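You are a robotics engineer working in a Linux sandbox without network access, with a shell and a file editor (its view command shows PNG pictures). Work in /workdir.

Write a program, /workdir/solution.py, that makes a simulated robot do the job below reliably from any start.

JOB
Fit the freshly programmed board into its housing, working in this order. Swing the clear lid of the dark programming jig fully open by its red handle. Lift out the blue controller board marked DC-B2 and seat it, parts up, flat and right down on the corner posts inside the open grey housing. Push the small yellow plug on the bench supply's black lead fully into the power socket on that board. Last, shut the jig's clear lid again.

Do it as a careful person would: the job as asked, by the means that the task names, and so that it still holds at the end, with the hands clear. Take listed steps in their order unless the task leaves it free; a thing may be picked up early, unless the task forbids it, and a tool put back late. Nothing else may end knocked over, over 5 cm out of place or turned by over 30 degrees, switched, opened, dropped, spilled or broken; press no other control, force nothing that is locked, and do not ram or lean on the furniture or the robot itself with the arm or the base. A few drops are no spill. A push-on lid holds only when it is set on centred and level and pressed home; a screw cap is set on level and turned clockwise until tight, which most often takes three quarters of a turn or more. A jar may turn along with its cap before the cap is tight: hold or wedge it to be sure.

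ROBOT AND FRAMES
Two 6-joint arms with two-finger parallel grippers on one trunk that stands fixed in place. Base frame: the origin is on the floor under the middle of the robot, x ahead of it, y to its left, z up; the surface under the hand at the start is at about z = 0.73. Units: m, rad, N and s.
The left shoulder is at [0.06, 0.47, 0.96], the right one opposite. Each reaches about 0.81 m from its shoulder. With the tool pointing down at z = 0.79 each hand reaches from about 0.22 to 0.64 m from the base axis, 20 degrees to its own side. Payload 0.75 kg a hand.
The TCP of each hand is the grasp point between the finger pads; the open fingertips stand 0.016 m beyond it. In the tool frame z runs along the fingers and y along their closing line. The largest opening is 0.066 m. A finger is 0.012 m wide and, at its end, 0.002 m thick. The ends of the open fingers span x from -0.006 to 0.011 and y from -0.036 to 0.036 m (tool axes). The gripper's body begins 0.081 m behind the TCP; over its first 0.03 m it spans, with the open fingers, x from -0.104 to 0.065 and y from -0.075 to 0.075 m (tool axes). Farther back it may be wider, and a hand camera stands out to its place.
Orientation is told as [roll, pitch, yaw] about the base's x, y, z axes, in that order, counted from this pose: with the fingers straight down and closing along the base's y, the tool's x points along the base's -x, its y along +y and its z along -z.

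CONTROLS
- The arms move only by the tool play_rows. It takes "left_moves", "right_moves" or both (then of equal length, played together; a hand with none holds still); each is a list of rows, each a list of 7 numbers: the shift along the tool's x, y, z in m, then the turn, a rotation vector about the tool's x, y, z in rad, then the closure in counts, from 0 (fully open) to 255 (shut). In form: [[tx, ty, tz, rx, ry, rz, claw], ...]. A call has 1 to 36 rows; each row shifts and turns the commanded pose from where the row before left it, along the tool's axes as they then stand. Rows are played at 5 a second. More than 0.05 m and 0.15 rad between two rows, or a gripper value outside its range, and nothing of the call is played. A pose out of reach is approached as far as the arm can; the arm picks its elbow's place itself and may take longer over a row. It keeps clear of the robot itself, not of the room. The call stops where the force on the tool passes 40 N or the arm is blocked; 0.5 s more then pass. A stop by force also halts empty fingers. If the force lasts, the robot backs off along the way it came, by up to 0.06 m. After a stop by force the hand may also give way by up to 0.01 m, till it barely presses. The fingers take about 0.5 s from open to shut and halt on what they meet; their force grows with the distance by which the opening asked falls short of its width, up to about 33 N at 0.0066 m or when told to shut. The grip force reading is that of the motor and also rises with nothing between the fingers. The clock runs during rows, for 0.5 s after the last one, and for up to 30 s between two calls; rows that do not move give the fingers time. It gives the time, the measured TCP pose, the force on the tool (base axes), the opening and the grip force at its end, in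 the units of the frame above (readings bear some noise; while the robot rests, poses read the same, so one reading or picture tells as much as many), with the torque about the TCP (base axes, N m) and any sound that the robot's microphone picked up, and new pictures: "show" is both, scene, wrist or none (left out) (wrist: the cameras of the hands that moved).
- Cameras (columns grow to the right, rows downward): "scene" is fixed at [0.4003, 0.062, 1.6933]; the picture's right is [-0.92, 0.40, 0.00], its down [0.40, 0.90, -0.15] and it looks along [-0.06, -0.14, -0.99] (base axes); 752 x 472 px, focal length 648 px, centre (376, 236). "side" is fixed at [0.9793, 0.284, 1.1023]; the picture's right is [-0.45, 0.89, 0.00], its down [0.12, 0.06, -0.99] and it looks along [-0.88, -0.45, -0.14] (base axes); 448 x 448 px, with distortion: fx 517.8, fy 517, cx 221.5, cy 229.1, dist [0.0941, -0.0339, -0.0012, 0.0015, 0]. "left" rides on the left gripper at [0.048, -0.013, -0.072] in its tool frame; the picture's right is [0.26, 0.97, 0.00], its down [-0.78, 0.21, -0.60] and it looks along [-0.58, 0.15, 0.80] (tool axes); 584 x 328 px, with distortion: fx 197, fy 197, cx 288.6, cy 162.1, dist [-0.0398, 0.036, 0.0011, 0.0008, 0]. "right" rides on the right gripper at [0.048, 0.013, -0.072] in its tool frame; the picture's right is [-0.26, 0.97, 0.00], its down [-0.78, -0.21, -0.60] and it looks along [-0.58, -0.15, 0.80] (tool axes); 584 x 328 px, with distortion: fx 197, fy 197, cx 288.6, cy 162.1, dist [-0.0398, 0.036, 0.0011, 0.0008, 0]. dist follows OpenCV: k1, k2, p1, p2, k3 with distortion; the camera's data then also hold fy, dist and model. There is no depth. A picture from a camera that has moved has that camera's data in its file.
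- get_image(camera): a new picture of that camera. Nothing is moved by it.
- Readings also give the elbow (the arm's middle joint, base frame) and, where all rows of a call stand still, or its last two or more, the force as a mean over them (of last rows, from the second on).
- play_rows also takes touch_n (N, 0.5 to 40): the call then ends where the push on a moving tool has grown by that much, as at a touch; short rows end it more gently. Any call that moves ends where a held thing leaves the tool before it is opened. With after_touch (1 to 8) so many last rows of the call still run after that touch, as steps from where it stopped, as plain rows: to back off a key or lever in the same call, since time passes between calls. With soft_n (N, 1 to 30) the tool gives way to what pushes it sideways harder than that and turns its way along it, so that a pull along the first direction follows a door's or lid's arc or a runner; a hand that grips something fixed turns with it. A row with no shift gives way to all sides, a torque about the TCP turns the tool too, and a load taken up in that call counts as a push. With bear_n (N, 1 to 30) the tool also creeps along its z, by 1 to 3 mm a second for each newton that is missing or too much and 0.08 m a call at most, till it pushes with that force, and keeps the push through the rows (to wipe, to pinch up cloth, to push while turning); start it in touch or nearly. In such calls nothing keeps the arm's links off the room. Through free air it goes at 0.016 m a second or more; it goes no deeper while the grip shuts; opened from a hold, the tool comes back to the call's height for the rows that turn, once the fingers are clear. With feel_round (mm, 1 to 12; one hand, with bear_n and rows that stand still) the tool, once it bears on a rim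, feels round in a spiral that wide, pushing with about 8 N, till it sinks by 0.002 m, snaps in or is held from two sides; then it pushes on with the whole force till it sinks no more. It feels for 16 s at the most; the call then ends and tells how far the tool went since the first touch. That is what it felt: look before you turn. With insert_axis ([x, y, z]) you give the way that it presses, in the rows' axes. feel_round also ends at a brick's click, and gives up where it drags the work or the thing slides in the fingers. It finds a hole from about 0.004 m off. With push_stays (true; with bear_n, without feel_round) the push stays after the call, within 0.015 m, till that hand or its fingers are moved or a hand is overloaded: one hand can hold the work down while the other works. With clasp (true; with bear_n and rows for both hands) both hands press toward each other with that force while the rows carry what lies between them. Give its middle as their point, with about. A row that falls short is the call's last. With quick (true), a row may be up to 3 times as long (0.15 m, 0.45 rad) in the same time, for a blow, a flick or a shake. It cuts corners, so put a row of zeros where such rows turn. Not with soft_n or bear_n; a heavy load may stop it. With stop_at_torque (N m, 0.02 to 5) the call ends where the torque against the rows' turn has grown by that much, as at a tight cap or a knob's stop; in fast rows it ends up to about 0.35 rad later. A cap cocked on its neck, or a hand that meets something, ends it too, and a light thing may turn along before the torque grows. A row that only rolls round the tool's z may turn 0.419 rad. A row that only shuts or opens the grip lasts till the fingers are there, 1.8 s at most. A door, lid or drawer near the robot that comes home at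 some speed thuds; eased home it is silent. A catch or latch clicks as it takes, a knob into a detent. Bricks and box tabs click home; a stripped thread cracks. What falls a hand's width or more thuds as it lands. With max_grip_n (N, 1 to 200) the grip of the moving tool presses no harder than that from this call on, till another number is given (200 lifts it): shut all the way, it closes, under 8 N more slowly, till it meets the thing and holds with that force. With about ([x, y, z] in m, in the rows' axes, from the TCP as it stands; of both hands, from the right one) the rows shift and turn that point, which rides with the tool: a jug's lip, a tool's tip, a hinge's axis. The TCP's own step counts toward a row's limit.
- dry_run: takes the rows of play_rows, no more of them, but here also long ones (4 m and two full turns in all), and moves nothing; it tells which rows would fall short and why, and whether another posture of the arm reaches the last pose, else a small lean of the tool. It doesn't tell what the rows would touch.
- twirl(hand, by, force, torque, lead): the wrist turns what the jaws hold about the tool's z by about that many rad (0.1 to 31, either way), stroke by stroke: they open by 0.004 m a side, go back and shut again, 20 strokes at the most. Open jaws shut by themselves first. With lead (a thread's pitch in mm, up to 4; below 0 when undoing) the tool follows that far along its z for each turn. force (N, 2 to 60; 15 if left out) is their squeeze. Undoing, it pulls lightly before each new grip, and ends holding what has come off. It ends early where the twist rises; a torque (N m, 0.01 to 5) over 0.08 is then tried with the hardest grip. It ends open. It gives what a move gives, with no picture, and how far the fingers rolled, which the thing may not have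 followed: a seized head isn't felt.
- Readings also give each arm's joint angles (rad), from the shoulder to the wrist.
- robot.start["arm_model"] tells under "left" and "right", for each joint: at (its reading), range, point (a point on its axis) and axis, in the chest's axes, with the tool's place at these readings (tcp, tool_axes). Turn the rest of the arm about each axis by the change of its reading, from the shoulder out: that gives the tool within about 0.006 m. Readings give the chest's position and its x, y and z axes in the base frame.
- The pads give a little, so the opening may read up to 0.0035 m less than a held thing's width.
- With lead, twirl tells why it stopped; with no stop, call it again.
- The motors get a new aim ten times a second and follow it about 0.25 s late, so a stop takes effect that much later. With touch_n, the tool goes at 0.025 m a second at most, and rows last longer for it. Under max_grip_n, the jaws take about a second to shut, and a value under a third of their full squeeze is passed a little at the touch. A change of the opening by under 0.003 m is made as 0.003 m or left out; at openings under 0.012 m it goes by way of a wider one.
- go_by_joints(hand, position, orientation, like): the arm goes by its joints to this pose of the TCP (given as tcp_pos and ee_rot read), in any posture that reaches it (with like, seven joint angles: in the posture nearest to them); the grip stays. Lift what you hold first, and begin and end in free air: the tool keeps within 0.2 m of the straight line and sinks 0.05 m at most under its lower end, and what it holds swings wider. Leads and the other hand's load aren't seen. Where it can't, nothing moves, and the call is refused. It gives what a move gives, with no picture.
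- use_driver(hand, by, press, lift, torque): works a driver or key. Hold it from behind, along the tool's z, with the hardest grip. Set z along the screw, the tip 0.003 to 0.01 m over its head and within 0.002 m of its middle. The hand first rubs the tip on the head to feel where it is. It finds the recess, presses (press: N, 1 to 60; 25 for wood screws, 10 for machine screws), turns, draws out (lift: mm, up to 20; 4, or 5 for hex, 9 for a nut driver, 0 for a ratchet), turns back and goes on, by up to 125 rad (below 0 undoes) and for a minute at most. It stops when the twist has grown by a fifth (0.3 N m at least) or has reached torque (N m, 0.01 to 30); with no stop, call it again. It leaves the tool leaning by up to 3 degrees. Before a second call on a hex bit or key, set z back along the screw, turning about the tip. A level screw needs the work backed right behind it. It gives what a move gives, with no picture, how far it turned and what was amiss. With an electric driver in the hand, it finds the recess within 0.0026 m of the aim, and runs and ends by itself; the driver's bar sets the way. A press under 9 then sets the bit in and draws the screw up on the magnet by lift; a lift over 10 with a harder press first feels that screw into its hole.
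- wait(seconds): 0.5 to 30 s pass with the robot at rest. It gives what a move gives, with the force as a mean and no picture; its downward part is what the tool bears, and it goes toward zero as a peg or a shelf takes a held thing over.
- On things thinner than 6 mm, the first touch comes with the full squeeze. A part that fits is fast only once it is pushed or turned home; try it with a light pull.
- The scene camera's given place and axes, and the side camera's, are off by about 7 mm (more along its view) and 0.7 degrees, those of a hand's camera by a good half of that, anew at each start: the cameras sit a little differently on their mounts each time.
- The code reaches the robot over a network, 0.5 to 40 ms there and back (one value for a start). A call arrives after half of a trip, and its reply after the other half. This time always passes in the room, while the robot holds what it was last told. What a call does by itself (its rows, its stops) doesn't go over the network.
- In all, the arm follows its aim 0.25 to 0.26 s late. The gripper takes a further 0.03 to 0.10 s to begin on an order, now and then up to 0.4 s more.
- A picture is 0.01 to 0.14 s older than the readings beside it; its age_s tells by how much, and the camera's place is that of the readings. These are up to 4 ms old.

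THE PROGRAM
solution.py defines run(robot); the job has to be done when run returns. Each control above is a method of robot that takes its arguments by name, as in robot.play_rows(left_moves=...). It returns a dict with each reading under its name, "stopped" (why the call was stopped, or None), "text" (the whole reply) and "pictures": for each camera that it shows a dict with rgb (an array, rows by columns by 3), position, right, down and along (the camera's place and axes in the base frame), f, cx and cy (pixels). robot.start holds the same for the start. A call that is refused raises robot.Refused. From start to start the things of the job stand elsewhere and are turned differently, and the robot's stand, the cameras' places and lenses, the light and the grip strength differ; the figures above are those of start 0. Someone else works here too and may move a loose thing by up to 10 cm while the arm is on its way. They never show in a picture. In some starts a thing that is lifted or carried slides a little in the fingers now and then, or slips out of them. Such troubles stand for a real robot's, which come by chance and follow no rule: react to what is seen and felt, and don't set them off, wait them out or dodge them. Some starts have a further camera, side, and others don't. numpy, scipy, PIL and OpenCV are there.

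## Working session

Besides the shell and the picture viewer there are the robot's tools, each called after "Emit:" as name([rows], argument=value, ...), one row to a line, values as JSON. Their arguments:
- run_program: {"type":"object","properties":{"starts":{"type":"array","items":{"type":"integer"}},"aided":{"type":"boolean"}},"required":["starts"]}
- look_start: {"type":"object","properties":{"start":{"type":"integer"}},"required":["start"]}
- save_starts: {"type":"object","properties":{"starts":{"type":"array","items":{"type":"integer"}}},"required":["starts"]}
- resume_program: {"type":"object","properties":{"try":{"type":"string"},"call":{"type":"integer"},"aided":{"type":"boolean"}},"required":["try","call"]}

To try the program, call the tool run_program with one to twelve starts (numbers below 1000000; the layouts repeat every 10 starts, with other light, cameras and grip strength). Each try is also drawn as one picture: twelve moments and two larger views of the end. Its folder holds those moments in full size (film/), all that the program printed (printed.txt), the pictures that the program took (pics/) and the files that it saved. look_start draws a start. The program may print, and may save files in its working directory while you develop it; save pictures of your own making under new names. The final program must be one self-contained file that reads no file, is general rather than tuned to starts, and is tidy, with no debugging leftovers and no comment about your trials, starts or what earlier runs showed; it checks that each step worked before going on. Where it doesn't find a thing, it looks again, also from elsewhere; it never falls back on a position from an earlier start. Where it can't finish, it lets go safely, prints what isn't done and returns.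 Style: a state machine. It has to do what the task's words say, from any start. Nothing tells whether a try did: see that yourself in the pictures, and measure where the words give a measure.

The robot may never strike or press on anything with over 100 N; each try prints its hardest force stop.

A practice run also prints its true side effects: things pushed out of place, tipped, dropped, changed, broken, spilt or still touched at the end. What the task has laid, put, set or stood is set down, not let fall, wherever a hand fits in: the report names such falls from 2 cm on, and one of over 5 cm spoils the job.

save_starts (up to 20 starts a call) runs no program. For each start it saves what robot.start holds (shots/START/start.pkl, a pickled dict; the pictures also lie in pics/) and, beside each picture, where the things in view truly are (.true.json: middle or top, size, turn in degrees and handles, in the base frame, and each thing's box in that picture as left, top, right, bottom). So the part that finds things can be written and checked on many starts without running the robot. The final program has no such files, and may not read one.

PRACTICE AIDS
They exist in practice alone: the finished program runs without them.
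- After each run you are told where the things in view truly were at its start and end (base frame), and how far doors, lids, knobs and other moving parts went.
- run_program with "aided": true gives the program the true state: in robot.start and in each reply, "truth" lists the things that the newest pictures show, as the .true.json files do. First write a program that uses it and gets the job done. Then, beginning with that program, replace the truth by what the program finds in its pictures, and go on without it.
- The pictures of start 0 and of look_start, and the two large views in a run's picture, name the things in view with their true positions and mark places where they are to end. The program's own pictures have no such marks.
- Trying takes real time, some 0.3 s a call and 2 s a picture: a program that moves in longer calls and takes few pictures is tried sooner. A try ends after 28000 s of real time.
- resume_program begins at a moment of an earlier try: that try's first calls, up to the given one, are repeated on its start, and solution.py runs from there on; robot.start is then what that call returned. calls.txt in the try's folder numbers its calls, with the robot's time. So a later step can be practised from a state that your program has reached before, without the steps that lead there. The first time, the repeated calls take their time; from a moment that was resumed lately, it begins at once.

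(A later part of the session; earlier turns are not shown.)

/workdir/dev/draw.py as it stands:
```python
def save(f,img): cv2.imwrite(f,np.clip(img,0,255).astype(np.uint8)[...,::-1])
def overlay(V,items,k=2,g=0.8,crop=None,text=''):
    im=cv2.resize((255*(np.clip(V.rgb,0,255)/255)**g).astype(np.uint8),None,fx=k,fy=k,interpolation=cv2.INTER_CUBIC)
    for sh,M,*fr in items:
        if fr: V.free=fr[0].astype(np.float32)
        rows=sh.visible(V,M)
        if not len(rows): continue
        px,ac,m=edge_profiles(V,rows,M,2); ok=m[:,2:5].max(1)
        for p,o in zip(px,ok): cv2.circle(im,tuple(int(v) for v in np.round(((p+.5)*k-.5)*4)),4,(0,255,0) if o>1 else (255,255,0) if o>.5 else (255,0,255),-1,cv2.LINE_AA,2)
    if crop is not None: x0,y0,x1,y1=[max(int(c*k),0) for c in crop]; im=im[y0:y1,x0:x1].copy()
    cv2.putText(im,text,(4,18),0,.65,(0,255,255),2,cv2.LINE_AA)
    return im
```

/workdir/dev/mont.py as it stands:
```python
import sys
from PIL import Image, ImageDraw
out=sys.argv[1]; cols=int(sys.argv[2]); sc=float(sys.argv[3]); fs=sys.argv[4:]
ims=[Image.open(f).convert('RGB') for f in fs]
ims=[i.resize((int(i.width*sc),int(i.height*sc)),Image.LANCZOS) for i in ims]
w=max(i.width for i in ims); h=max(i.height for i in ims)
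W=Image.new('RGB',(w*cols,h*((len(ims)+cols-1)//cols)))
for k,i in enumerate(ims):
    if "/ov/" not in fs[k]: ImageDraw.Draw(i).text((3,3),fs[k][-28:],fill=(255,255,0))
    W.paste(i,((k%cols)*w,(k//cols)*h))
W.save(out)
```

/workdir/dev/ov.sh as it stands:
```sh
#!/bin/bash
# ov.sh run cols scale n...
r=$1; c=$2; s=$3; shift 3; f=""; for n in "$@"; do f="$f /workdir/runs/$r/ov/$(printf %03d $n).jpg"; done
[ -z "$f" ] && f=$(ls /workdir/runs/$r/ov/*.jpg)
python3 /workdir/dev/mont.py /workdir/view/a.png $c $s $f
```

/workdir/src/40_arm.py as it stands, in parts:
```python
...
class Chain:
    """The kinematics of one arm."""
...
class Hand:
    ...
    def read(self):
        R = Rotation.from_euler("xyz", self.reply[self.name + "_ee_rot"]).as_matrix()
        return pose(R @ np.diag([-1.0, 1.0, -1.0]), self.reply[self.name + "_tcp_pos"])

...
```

Emit:
run_program(starts=[0], aided=true)

```text
start 0: the program ran to its end; ended at 83 s after 71 calls; force stops 2, the hardest at 40 N; side effects: none; picture: runs/007_start0/film.png
truly, at the start (base frame, m): programming jig lid middle [0.487, 0.036, 0.843], turned to -0.0 degrees (shut 0.0, open 95.0); controller board middle [0.484, 0.039, 0.823], turned -135.0 degrees; controller housing top [0.375, -0.12, 0.741], turned -135.0 degrees; supply lead plug middle [0.441, -0.17, 0.748], turned -67.0 degrees; programming jig power button middle [0.367, 0.039, 0.758], slid to -0.0 (shut 0.0, open 0.002); firmware dial middle [0.395, 0.078, 0.76], turned to 0.0 degrees (shut 0.0, open 90.0); controller housing middle [0.375, -0.12, 0.746], turned -135.0 degrees; jig test key middle [0.45, 0.121, 0.75], slid to -0.0 (shut 0.0, open 0.002); programming jig middle [0.491, 0.032, 0.788], turned -135.0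 degrees; jig program key middle [0.477, 0.148, 0.75], slid to -0.0 (shut 0.0, open 0.002); housing cover middle [0.12, -0.262, 0.734], turned -135.0 degrees; memory chip middle [0.365, -0.314, 0.734], turned -138.0 degrees; memory chip middle [0.333, -0.346, 0.734], turned -135.0 degrees; memory chip middle [0.301, -0.378, 0.734], turned -132.0 degrees; programming jig cord middle [0.537, -0.094, 0.746]; programming jig plug middle [0.558, -0.163, 0.751], turned -135.0 degrees
truly, at the end (base frame, m): programming jig lid middle [0.542, -0.019, 0.918], turned to 94.5 degrees (shut 0.0, open 95.0); controller board middle [0.377, -0.121, 0.747], turned -135.0 degrees; controller housing top [0.375, -0.121, 0.741], turned -135.0 degrees; supply lead plug middle [0.441, -0.17, 0.748], turned -67.0 degrees; controller housing middle [0.375, -0.121, 0.746], turned -135.0 degrees; programming jig power button middle [0.365, 0.045, 0.758], slid to -0.0 (shut 0.0, open 0.002); jig spring pins middle [0.482, 0.044, 0.814], slid to -0.0 (shut 0.0, open 0.001); firmware dial middle [0.393, 0.084, 0.76], turned to 0.0 degrees (shut 0.0, open 90.0); programming jig middle [0.489, 0.036, 0.788], turned -136.0 degrees; programming jig cord middle [0.533, -0.091, 0.745]; jig test key middle [0.449, 0.126, 0.75], slid to -0.0 (shut 0.0, open 0.002); programming jig plug middle [0.557, -0.162, 0.751], turned -135.0 degrees; memory chip middle [0.365, -0.314, 0.734], turned -138.0 degrees; jig program key middle [0.476, 0.153, 0.75], slid to -0.0 (shut 0.0, open 0.002); memory chip middle [0.333, -0.346, 0.734], turned -135.0 degrees; supply lead middle [0.623, -0.155, 0.739]
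truly, parts that move: programming jig lid turns from 0 (shut) to 95 (open) degrees: -0 at the start, -0 to 95 on the way, 94.5 at the end; programming jig power button slides from 0 (shut) to 2 (open) mm: -0 at the start, -0 to -0 on the way, -0 at the end; firmware dial turns from 0 (shut) to 90 (open) degrees: 0 at the start, 0 to 0 on the way, 0 at the end; jig test key slides from 0 (shut) to 2 (open) mm: -0 at the start, -0 to -0 on the way, -0 at the end; jig program key slides from 0 (shut) to 2 (open) mm: -0 at the start, -0 to -0 on the way, -0 at the end; chip erase key slides from 0 (shut) to 2 (open) mm: -0 at the start, -0 to -0 on the way, -0 at the end; chip write key slides from 0 (shut) to 2 (open) mm: -0 at the start, -0 to -0 on the way, -0 at the end; chip socket lever turns from 0 (shut) to 85 (open) degrees: 85 at the start, 85 to 85 on the way, 85 at the end
survey@0 open_lid@3 take_board@33 seat_board@49
```

```bash
cd /workdir; cat runs/007_start0/dbg.txt; ls runs/007_start0/ov
```

```text
== survey 0
1 l at [ 310.2  360.8 1073.7] miss [-0.2 -0.8 -3.7] 1.4  w65.9
2 r at [ 308.3 -360.2 1073.7] miss [ 1.7  0.2 -3.7] 1.1  w65.9
   T brd 484,39,823 y-135 t0 | lid -0.0 | plg 441,-170,748 y-67 t0
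== open_lid 3
4 r at [427.    5.2 956.5] miss [ 1.1  0.7 10.3] 1.3  w65.9
   T brd 484,39,823 y-135 t0 | hou 375,-120,746 y-135 t0 | jig 491,32,788 y-135 t0 | lid -0.0 | plg 441,-170,748 y-67 t0
   agree r [485.   39.9 730. ] y44.4 t0.0 twist [-0.4 -0.9 -2.4] rise -3.7
6 r grip (0.03,) w30.0 0.0
7 r at [427.2  63.2 903.4] miss [ 0.4 -1.1  3.4] 0.4  w30.0
8 r at [429.   61.9 903.7] miss [-1.4  0.2  3.1] 0.3  w30.0
   T brd 484,39,823 y-135 t0 | hou 375,-120,746 y-135 t0 | jig 491,32,788 y-135 t0 | lid -0.0 | plg 441,-170,748 y-67 t0
   agree r [482.8  39.3 730. ] y44.4 t0.0 twist [ 0.5  0.3 -2.2] rise -2.3
10 r at [438.7  76.  872. ] miss [ 1.4 -0.1  0.5] 0.3  w30.0
   T brd 484,39,823 y-135 t0 | hou 375,-120,746 y-135 t0 | jig 491,32,788 y-135 t0 | lid -0.0 | plg 441,-170,748 y-67 t0
12 r grip (0,) w7.6 33.3
13 r at [439.9  75.3 872.3] miss [ 0.2  0.2 -0.5] 0.3 F[0. 0. 1.] read [ -2.8  -4.8 -11.8] w7.6
14 r at [440.1  75.3 872.2] miss [ 0.   0.2 -0.4] 0.3 F[0.  0.  2.5] read [ 6.3 11.4 -7.9] w7.6
15 r at [440.4  75.6 872.5] miss [-0.3 -0.1 -0.7] 0.1 F[0. 0. 4.] read [ -2.9  -1.2 -12.7] w7.6
16 r at [442.3  76.8 879.3] miss [-2.2 -1.3 -7.5] 0.6 F[0.  0.  5.5] read [ -4.   -6.2 -11.3] w7.6
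17 r at [442.9  77.7 880.1] miss [-2.8 -2.2 -8.3] 1.3 F[0. 0. 7.] read [ 7.4 12.1 -7.9] w7.6
18 r at [443.2  77.9 881.5] miss [-3.1 -2.4 -9.7] 1.6 F[0.  0.  8.5] read [  4.6   9.3 -11.8] w7.6
19 r at [444.2  79.1 884.4] miss [ -4.1  -3.6 -12.6] 2.0 F[ 0.  0. 10.] read [  5.8  13.5 -11.2] w7.6
  ! 20 play_rows stopped in row 4 (right hand): the force on the tool passed its limit at 40 N (the readings are from after the stop); the commanded pose is now the measured one []
20 r at [444.3  75.8 893.4] miss [ 28.8 -33.7  56.3] 16.2 F[0. 0. 0.] read [-15.7 -24.3  -1.1] w7.6
  ! 21 play_rows stopped in row 4 (right hand): the force on the tool passed its limit at 40 N (the readings are from after the stop); the commanded pose is now the measured one []
21 r at [451.9  67.1 916.3] miss [ 62.7 -67.4  62.4] 23.2 F[0. 0. 0.] read [-12.8 -18.2  -1.1] w7.7
22 r at [558.4 -42.9 977.7] miss [ 6.8 -9.1 -2.3] 2.1 F[0. 0. 0.] read [-24.1  -9.7   1.8] w8.1
23 r at [564.9 -49.9 974.9] miss [ 1.9 -3.8 -0.2] 1.6 F[ 1.  -1.1 -0. ] read [-19.   -2.8   4. ] w8.3
25 r grip (0.03,) w30.1 0.1
   T brd 482,43,824 y-136 t0 | hou 375,-120,746 y-135 t0 | jig 489,36,788 y-136 t0 | lid 94.7 | plg 441,-170,748 y-67 t0
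27 r at [557.7 -74.8 989.7] miss [ 3.2 -6.   4.1] 0.5  w30.1
   T brd 482,43,824 y-136 t0 | hou 375,-120,746 y-135 t0 | jig 489,36,788 y-136 t0 | lid 94.5 | plg 441,-170,748 y-67 t0
29 r at [ 551.9 -115.  1014.7] miss [ 1.8 -2.5  0.7] 0.2  w30.1
   T brd 482,43,824 y-136 t0 | hou 375,-120,746 y-135 t0 | jig 489,36,788 y-136 t0 | lid 94.5 | plg 441,-170,748 y-67 t0
31 r at [ 306.6 -360.3 1074.5] miss [ 3.4  0.3 -4.5] 2.1  w30.1
32 r grip (0.066,) w65.9 0.2
   T brd 482,43,824 y-136 t0 | lid 94.5 | plg 441,-170,748 y-67 t0
== take_board 33
34 l at [447.1  74.9 916.6] miss [ 0.8  0.2 12.4] 1.7  w65.9
   T brd 482,43,824 y-136 t0 | hou 375,-120,746 y-135 t0 | jig 489,36,788 y-136 t0 | lid 94.5 | plg 441,-170,748 y-67 t0
   agree l [481.1  45.8 730. ] y44.4 t0.0 twist [ 2.9 -2.6 -1.6] rise -4.6
36 l grip (0.024,) w24.5 0.1
37 l at [498.1  66.  866.7] miss [2.7 2.6 6.4] 0.6  w24.5
38 l at [500.1  67.8 870.1] miss [0.7 0.8 3. ] 0.4  w24.5
39 l at [499.2  68.7 869.8] miss [ 1.6 -0.1  3.3] 0.5  w24.5
   T brd 482,43,824 y-136 t0 | hou 375,-120,746 y-135 t0 | jig 489,36,788 y-136 t0 | lid 94.5 | plg 441,-170,748 y-67 t0
   agree l [484.9  50.5 819. ] y44.4 t0.0 twist [ 3.1 -1.7 -2.3] rise -5.5
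41 l at [503.6  71.4 853.9] miss [ 1.   1.9 -1.8] 0.3  w24.5
42 l at [504.4  73.2 852.9] miss [ 0.2  0.1 -0.8] 0.1  w24.5
   T brd 482,43,824 y-136 t0 | hou 375,-120,746 y-135 t0 | jig 489,36,788 y-136 t0 | lid 94.5 | plg 441,-170,748 y-67 t0
   agree l [485.1  51.1 819. ] y44.4 t0.0 twist [ 3.  -1.4 -2.4] rise -5.1
44 l at [505.4  74.6 838.5] miss [-0.6 -0.8 -0.3] 0.2  w24.5
   T brd 482,43,824 y-136 t0 | hou 375,-120,746 y-135 t0 | jig 489,36,788 y-136 t0 | lid 94.5 | plg 441,-170,748 y-67 t0
   agree l [484.9  51.7 819. ] y44.4 t0.0 twist [ 2.9 -1.  -2.7] rise -5.3
46 l grip (0,) w12.9 32.5
   T brd 481,44,824 y-136 t0 | hou 375,-120,746 y-135 t0 | jig 489,36,788 y-136 t0 | lid 94.5 | plg 441,-170,748 y-67 t0
48 l at [503.5  75.8 873.2] miss [ 1.4 -1.6  4.2] 0.5  w12.9
   T brd 481,46,859 y-136 t0 | hou 375,-120,746 y-135 t0 | jig 489,36,788 y-136 t0 | lid 94.5 | plg 441,-170,748 y-67 t0
== seat_board 49
50 l at [375.7 -81.3 874.7] miss [-0.4  0.1 -1.5] 0.5  w12.9
51 l at [376.7 -82.5 844.2] miss [-1.4  1.3 -1.9] 0.5  w12.9
   T brd 355,-112,832 y-136 t3 | hou 375,-120,746 y-135 t0 | jig 489,36,788 y-136 t0 | lid 94.5 | plg 441,-170,748 y-67 t0
   agree l [ 368.8 -110.2  730. ] y44.2 t0.0 twist [ 3.6 -0.7 -1.4] rise -6.6
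53 l at [374.7 -73.  814. ] miss [-0.5  1.2 -1.1] 0.1  w12.9
   T brd 351,-104,804 y-138 t2 | hou 375,-120,746 y-135 t0 | jig 489,36,788 y-136 t0 | lid 94.5 | plg 441,-170,748 y-67 t0
   agree l [ 380.2 -112.1  730. ] y44.2 t0.0 twist [ 2.3 -2.4 -3.2] rise 0.9
55 l at [399.  -87.2 791.6] miss [ 0.6 -0.7  1.3] 0.2  w12.9
   T brd 376,-118,774 y-136 t1 | hou 375,-120,746 y-135 t0 | jig 489,36,788 y-136 t0 | lid 94.5 | plg 441,-170,748 y-67 t0
   agree l [ 379.8 -111.8  730. ] y44.2 t0.0 twist [ 2.2 -2.9 -3.3] rise -0.3
57 l at [398.2 -88.2 774.1] miss [1.  0.2 0.8] 0.2  w12.9
   T brd 375,-119,758 y-136 t1 | hou 375,-120,746 y-135 t0 | jig 489,36,788 y-136 t0 | lid 94.5 | plg 441,-170,748 y-67 t0
   agree l [ 380.5 -111.7  730. ] y44.2 t0.0 twist [ 2.9 -2.7 -2.9] rise -0.2
59 l at [400.4 -89.3 773.6] miss [-0.6  1.1 -1.8] 0.2  w12.9
60 l at [400.5 -88.6 771.7] miss [-0.7  0.4  0.1] 0.2  w12.9
   T brd 377,-120,755 y-136 t1 | hou 375,-120,746 y-135 t0 | jig 489,36,788 y-136 t0 | lid 94.5 | plg 441,-170,748 y-67 t0
   agree l [ 381.8 -111.3  730. ] y44.2 t0.0 twist [ 2.8 -2.8 -3.9] rise -0.3
62 l at [400.2 -88.6 764.5] miss [-0.7  2.1 -4.4] 0.8 F[0. 0. 0.] read [-1.7  4.2  8.5] w12.9
   T brd 377,-121,748 y-135 t1 | hou 375,-121,746 y-135 t0 | jig 489,36,788 y-136 t0 | lid 94.5 | plg 441,-170,748 y-67 t0
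65 l grip (0.024,) w23.9 0.0
   T brd 377,-121,747 y-135 t0 | hou 375,-121,746 y-135 t0 | jig 489,36,788 y-136 t0 | lid 94.5 | plg 441,-170,748 y-67 t0
67 l at [398.3 -88.8 811.3] miss [1.6 0.  3.4] 0.5  w23.9
68 l grip (0.066,) w65.9 0.0
   T brd 377,-121,747 y-135 t0 | hou 375,-121,746 y-135 t0 | jig 489,36,788 y-136 t0 | lid 94.5 | plg 441,-170,748 y-67 t0
70 l at [343.6 -65.1 859.3] miss [-3.7 -3.2  0.7] 1.2  w65.9
   T brd 377,-121,747 y-135 t0 | hou 375,-121,746 y-135 t0 | jig 489,36,788 y-136 t0 | lid 94.5 | plg 441,-170,748 y-67 t0
scores 0:0.91/0.91/0.91 1:0.87/0.87/0.87 3:0.90/0.91 5:0.58 9:0.63 35:0.89 40:0.85 43:0.81 45:0.84 49:0.89 52:0.86/0.56 54:0.86/0.91 56:0.85/0.89 58:0.83/0.70 61:0.84/0.59
000.jpg
001.jpg
003.jpg
005.jpg
009.jpg
011.jpg
026.jpg
028.jpg
030.jpg
033.jpg
035.jpg
040.jpg
043.jpg
045.jpg
047.jpg
049.jpg
052.jpg
054.jpg
056.jpg
058.jpg
061.jpg
063.jpg
066.jpg
069.jpg
071.jpg
```

```bash
cd /workdir
dev/ov.sh 007_start0 3 0.667 5 9 11 26 28 30 43 47 52 56 61 66 69 71 33
```

```text
(no output)
```

View /workdir/view/a.png

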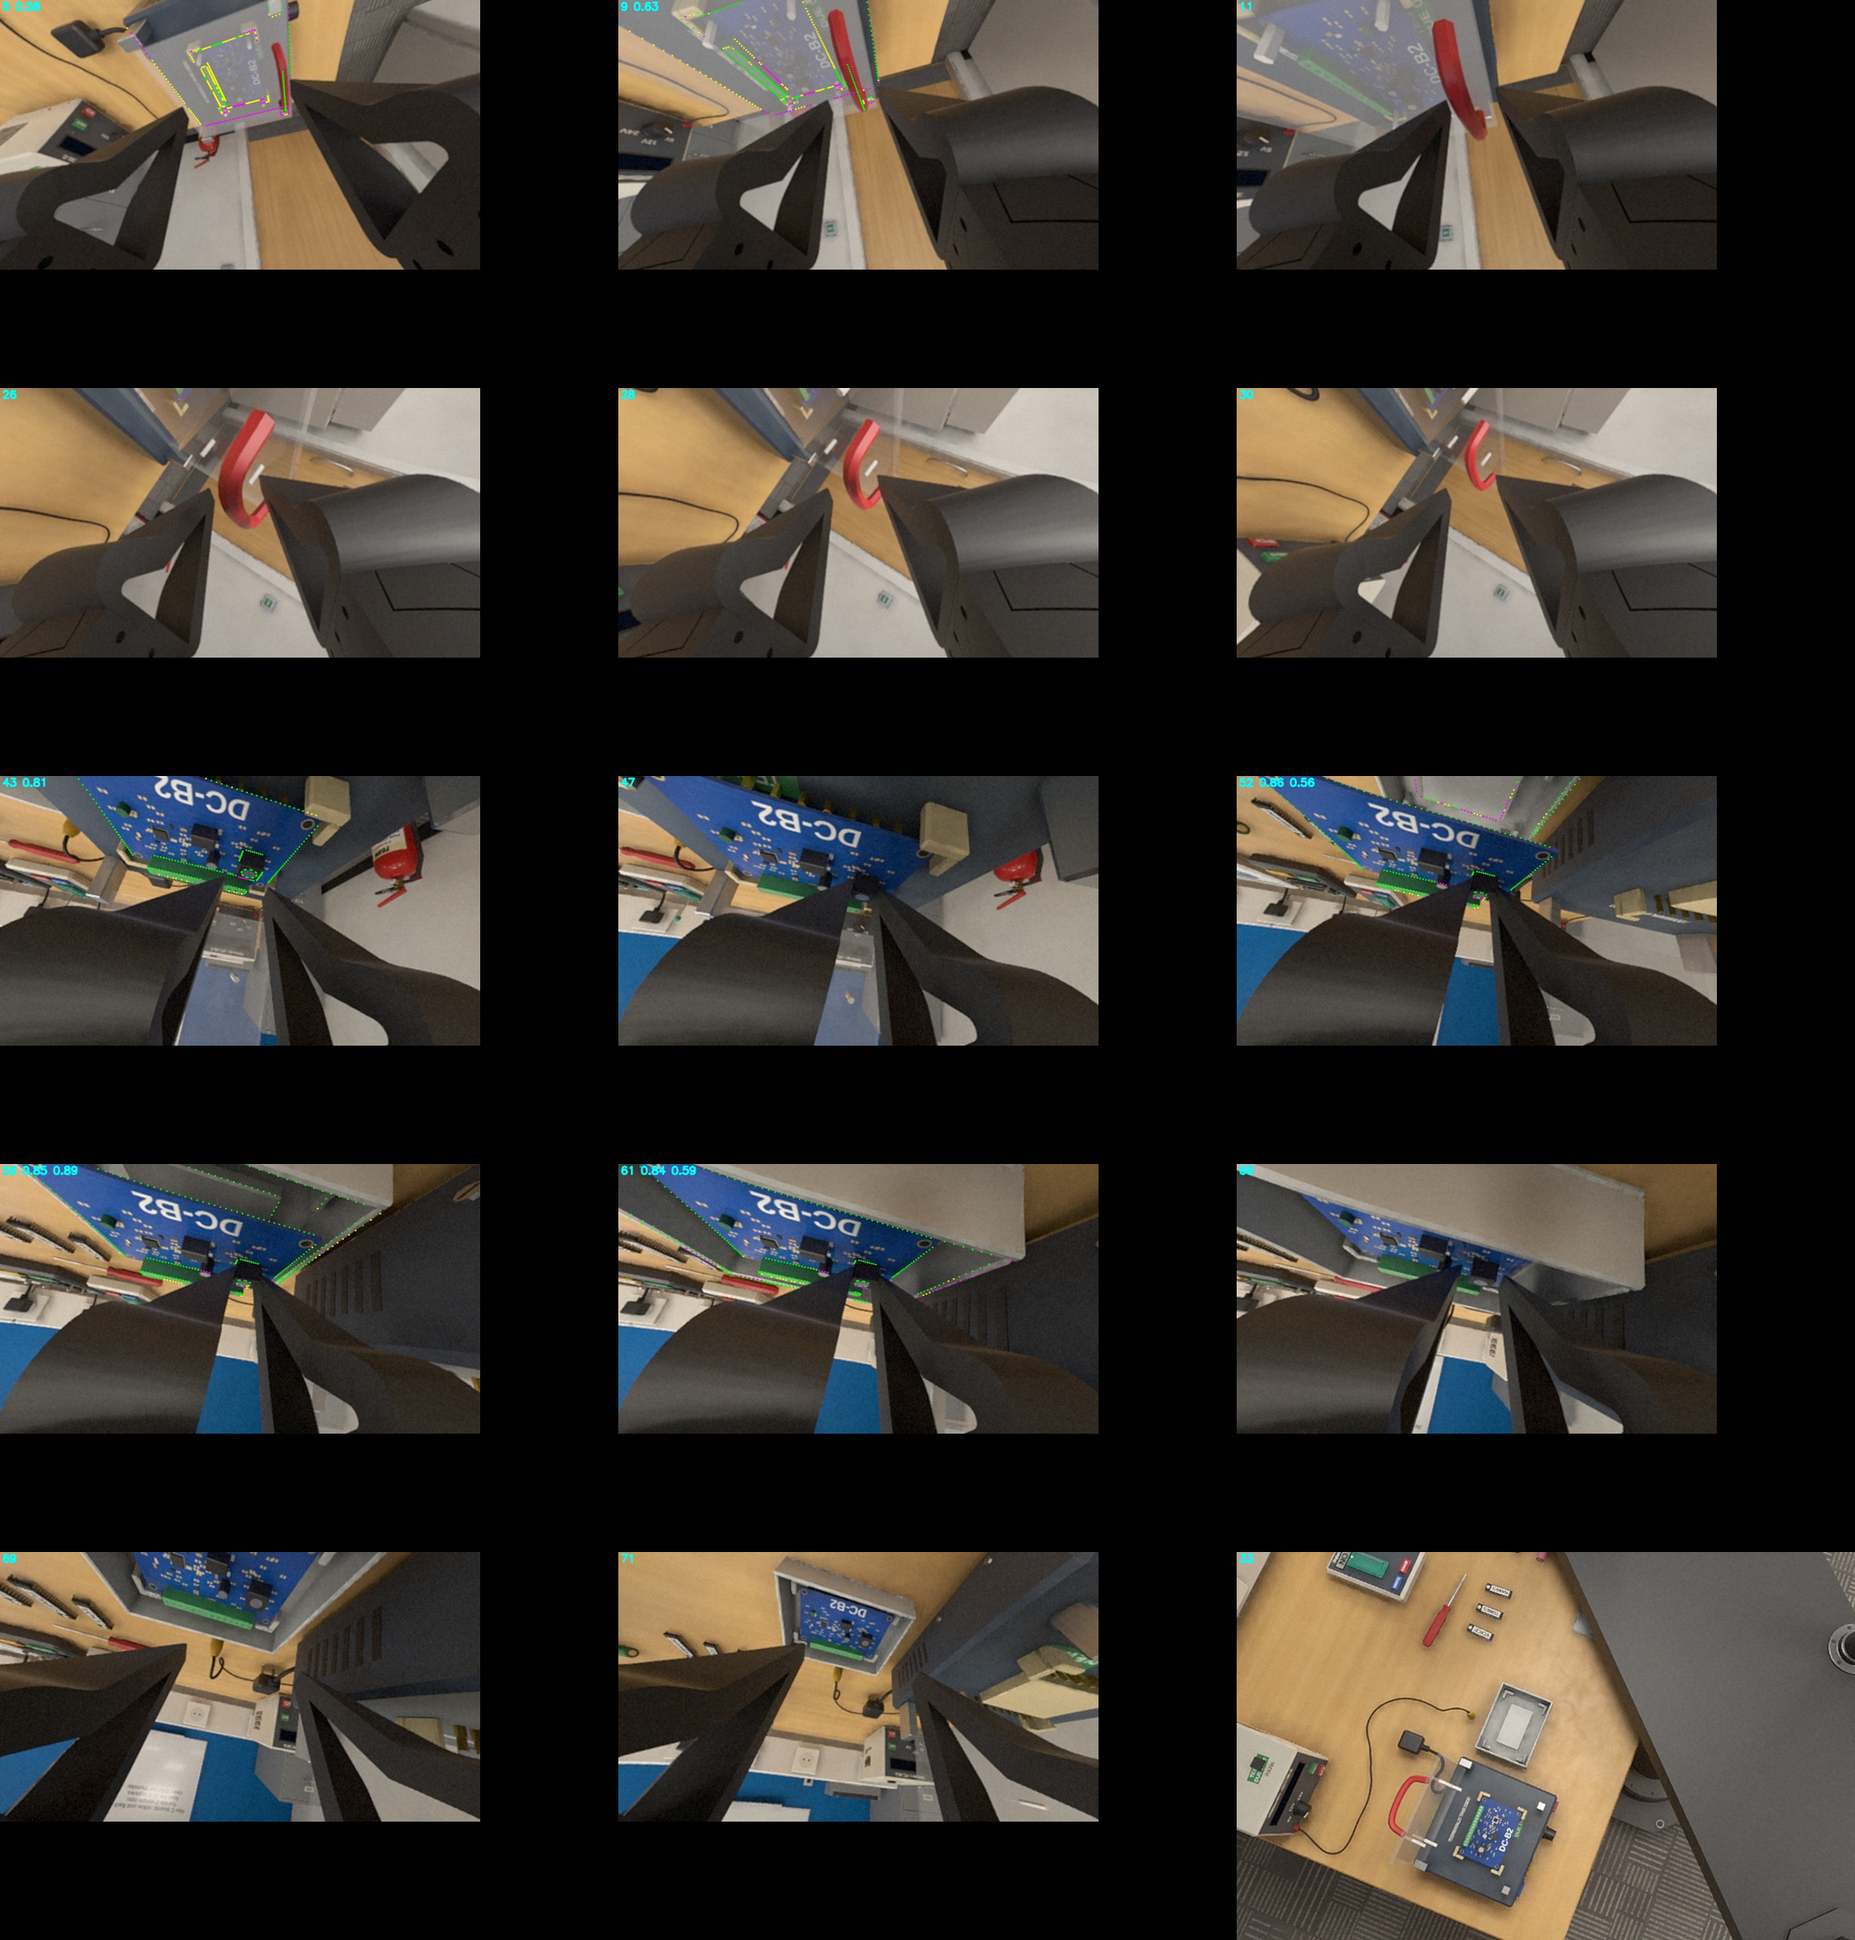

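```bash
cd /workdir; sed -i 's/^ims=\[i.resize.*/ims=[i.resize((int(i.width*sc),int(i.height*sc)),Image.LANCZOS) for i in ims]\nhm=sorted(i.height for i in ims)[len(ims)\/\/2]; ims=[i if i.height<=hm else i.resize((i.width*hm\/\/i.height,hm),Image.LANCZOS) for i in ims]/' dev/mont.py; python3 - <<'E'
exec(open('/workdir/dev/ld.py').read())
d=pickle.load(open('runs/007_start0/log.pkl','rb')); ch=Chain(d['start'],'right')
for n,k,kw,r in d['log'][11:25]:
    T={t['name']:t for t in r.get('truth',[]) if 'centre' in t}; l=T['programming jig lid']; j=T['programming jig']
    print(n,r['clock'],l['now'],l['handles'][0],j['centre'],j['tilt'],r['right_tcp_pos'],np.array(r['right_joint angles'])[ch.used],r['right_wrist_force'],r['right_torque'])
print(d['log'][19][3]['text'][:900]); print(np.array(d['log'][19][2]['right_moves'])[:6]*1e3)
E
```

```text
12 17.9 -0.0 [0.445, 0.079, 0.873] [0.491, 0.032, 0.788] 0 [0.4401, 0.0755, 0.8741] [ 0.995  0.862  0.937 -0.159  0.787  0.257] [-16.1, -28.7, 2.1] [0.35, -0.15, 0.11]
13 19.2 0.1 [0.445, 0.079, 0.873] [0.491, 0.032, 0.788] 0 [0.4399, 0.0753, 0.8746] [ 0.997  0.864  0.932 -0.159  0.796  0.258] [-2.8, -4.8, -11.8] [0.4, 0.04, 0.13]
14 20.6 0.1 [0.445, 0.079, 0.873] [0.491, 0.032, 0.788] 0 [0.4401, 0.0753, 0.8745] [ 0.997  0.864  0.932 -0.162  0.794  0.26 ] [6.3, 11.4, -7.9] [-0.46, 0.21, -0.21]
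15 21.9 0.2 [0.445, 0.079, 0.874] [0.491, 0.032, 0.789] 0 [0.4404, 0.0756, 0.8748] [ 0.997  0.864  0.932 -0.159  0.792  0.255] [-2.9, -1.2, -12.7] [-0.3, 0.13, -0.19]
16 23.3 3.2 [0.447, 0.08, 0.88] [0.491, 0.034, 0.788] 0 [0.4423, 0.0768, 0.8816] [ 0.995  0.859  0.923 -0.162  0.796  0.262] [-4.0, -6.2, -11.3] [0.03, 0.19, -0.06]
17 24.7 3.6 [0.447, 0.081, 0.881] [0.491, 0.035, 0.788] 0 [0.4429, 0.0777, 0.8824] [ 0.997  0.855  0.932 -0.171  0.778  0.264] [7.4, 12.1, -7.9] [0.05, 0.08, -0.08]
18 26.0 4.1 [0.448, 0.081, 0.883] [0.491, 0.035, 0.788] 0 [0.4432, 0.0779, 0.8838] [ 0.997  0.853  0.93  -0.175  0.778  0.267] [4.6, 9.3, -11.8] [0.03, 0.41, -0.16]
19 27.4 5.4 [0.449, 0.082, 0.886] [0.491, 0.036, 0.789] 0 [0.4442, 0.0791, 0.8867] [ 0.997  0.853  0.925 -0.173  0.777  0.274] [5.8, 13.5, -11.2] [-0.39, 0.36, -0.39]
20 28.5 9.4 [0.449, 0.079, 0.895] [0.489, 0.036, 0.788] 0 [0.4443, 0.0758, 0.8957] [ 0.977  0.827  0.942 -0.096  0.775  0.232] [-15.7, -24.3, -1.1] [0.38, -0.07, 0.03]
21 29.7 19.6 [0.456, 0.071, 0.917] [0.489, 0.036, 0.788] 0 [0.4519, 0.0671, 0.9186] [0.923 0.773 0.977 0.08  0.764 0.127] [-12.8, -18.2, -1.1] [-0.27, 0.07, -0.07]
22 33.1 91.0 [0.561, -0.038, 0.977] [0.489, 0.036, 0.788] 0 [0.5584, -0.0429, 0.98] [ 0.48   0.801  0.915  1.031  1.049 -0.356] [-24.1, -9.7, 1.8] [-0.29, 0.51, -0.56]
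23 34.6 95.0 [0.567, -0.045, 0.975] [0.489, 0.036, 0.788] 0 [0.5649, -0.0499, 0.9772] [ 0.466  0.812  0.902  1.025  1.056 -0.361] [-19.0, -2.8, 4.0] [-0.19, 0.24, -0.92]
24 35.5 95.0 [0.567, -0.045, 0.975] [0.489, 0.036, 0.788] 0 [0.565, -0.0495, 0.9773] [ 0.466  0.81   0.904  1.025  1.052 -0.354] [-6.3, -6.2, 0.6] [0.02, -0.08, -0.59]
25 37.1 94.7 [0.567, -0.044, 0.975] [0.489, 0.036, 0.788] 0 [0.5642, -0.0466, 0.9756] [ 0.473  0.81   0.911  1.025  1.038 -0.375] [15.6, 7.1, 2.3] [-0.15, 0.13, 0.29]
clock: 28.5
left_tcp_pos: [0.3092, 0.3617, 1.0739]
left_ee_rot: [-0.019, -0.021, -0.433]
left_wrist_force: [4.6, -0.8, 3.2]
left_torque: [0.14, 0.2, 0.0]
left_width: 0.0659
left_grip_force: 0.1
left_joint angles: [0.396, -0.302, 0.0, 1.843, 0.019, 1.581, -0.038]
left_elbow: [0.03, 0.483, 1.2642]
right_tcp_pos: [0.4443, 0.0758, 0.8957]
right_ee_rot: [0.046, -0.602, 0.778]
right_wrist_force: [-15.7, -24.3, -1.1]
right_torque: [0.38, -0.07, 0.03]
right_width: 0.0076
right_grip_force: 33.2
right_joint angles: [0.977, 0.827, 0.0, 0.942, -0.096, 0.775, 0.232]
right_elbow: [0.206, -0.2541, 1.1191]
right joints allow a turn about the tool's z of: [2.793, -3.316]
chest position: [-0.0001, -0.0001, 0.9599]
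chest axes: [[1.0, -0.0001, 0.0], [0.0001, 1.0, 0.0], [0.0, 0.0, 1.0]]
stops so far: 1, the hardest at 40 N
stopped in row 4 (right hand): the force on the tool passed its limit at 40 N (the rea
[[    32.9246      0.9743     24.6136      5.8141     85.4119     19.5328 255000.    ]
 [    -0.3152     -5.066     -10.0048    -64.726      18.6203     31.9587 255000.    ]
 [    -5.0549     -2.1142     -5.8788    -22.6284    -10.971      14.348  255000.    ]
 [    -2.7288     -2.6762     -5.7871    -20.5177      0.7202     14.4387 255000.    ]
 [    -3.3625     -2.7197     -5.7329    -21.1574     -2.7174     14.4474 255000.    ]
 [    -3.6457     -2.8491     -5.6678    -21.3261     -4.3167     14.5081 255000.    ]]
```

```bash
cd /workdir && ls -la && ls dev src runs && wc -l src/*
```

```text
total 84
drwxr-xr-x 10 agent agent  4096 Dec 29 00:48 .
drwxr-xr-x 22 root  root   4096 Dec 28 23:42 ..
drwxr-xr-x  2 agent agent  4096 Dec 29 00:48 __pycache__
drwxr-xr-x  3 agent agent  4096 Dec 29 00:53 dev
drwxr-xr-x  2 agent agent  4096 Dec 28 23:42 pics
drwxr-xr-x  9 agent agent  4096 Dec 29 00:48 runs
drwxr-xr-x 22 agent agent  4096 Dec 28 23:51 shots
-rw-r--r--  1 agent agent 40070 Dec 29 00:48 solution.py
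drwxr-xr-x  2 agent agent  4096 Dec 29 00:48 src
drwxr-xr-x  3 agent agent  4096 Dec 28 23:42 start0
drwxr-xr-x  2 agent agent  4096 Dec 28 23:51 view
dev:
__pycache__
build.sh
cfg.json
draw.py
g1.py
g2.py
g3.py
g4.py
g5.py
g6.py
g7.py
id.py
id2.py
ld.py
lib.py
mont.py
ov.sh
reach.py
summ.py
tail.py
vis.py
zoom.py

runs:
002_start0
003_start0
004_start0
005_start0
005_start1
006_start3
007_start0

src:
10_geometry.py
20_vision.py
30_models.py
40_arm.py
50_job.py
   78 src/10_geometry.py
  214 src/20_vision.py
  136 src/30_models.py
  196 src/40_arm.py
  162 src/50_job.py
  786 total
```

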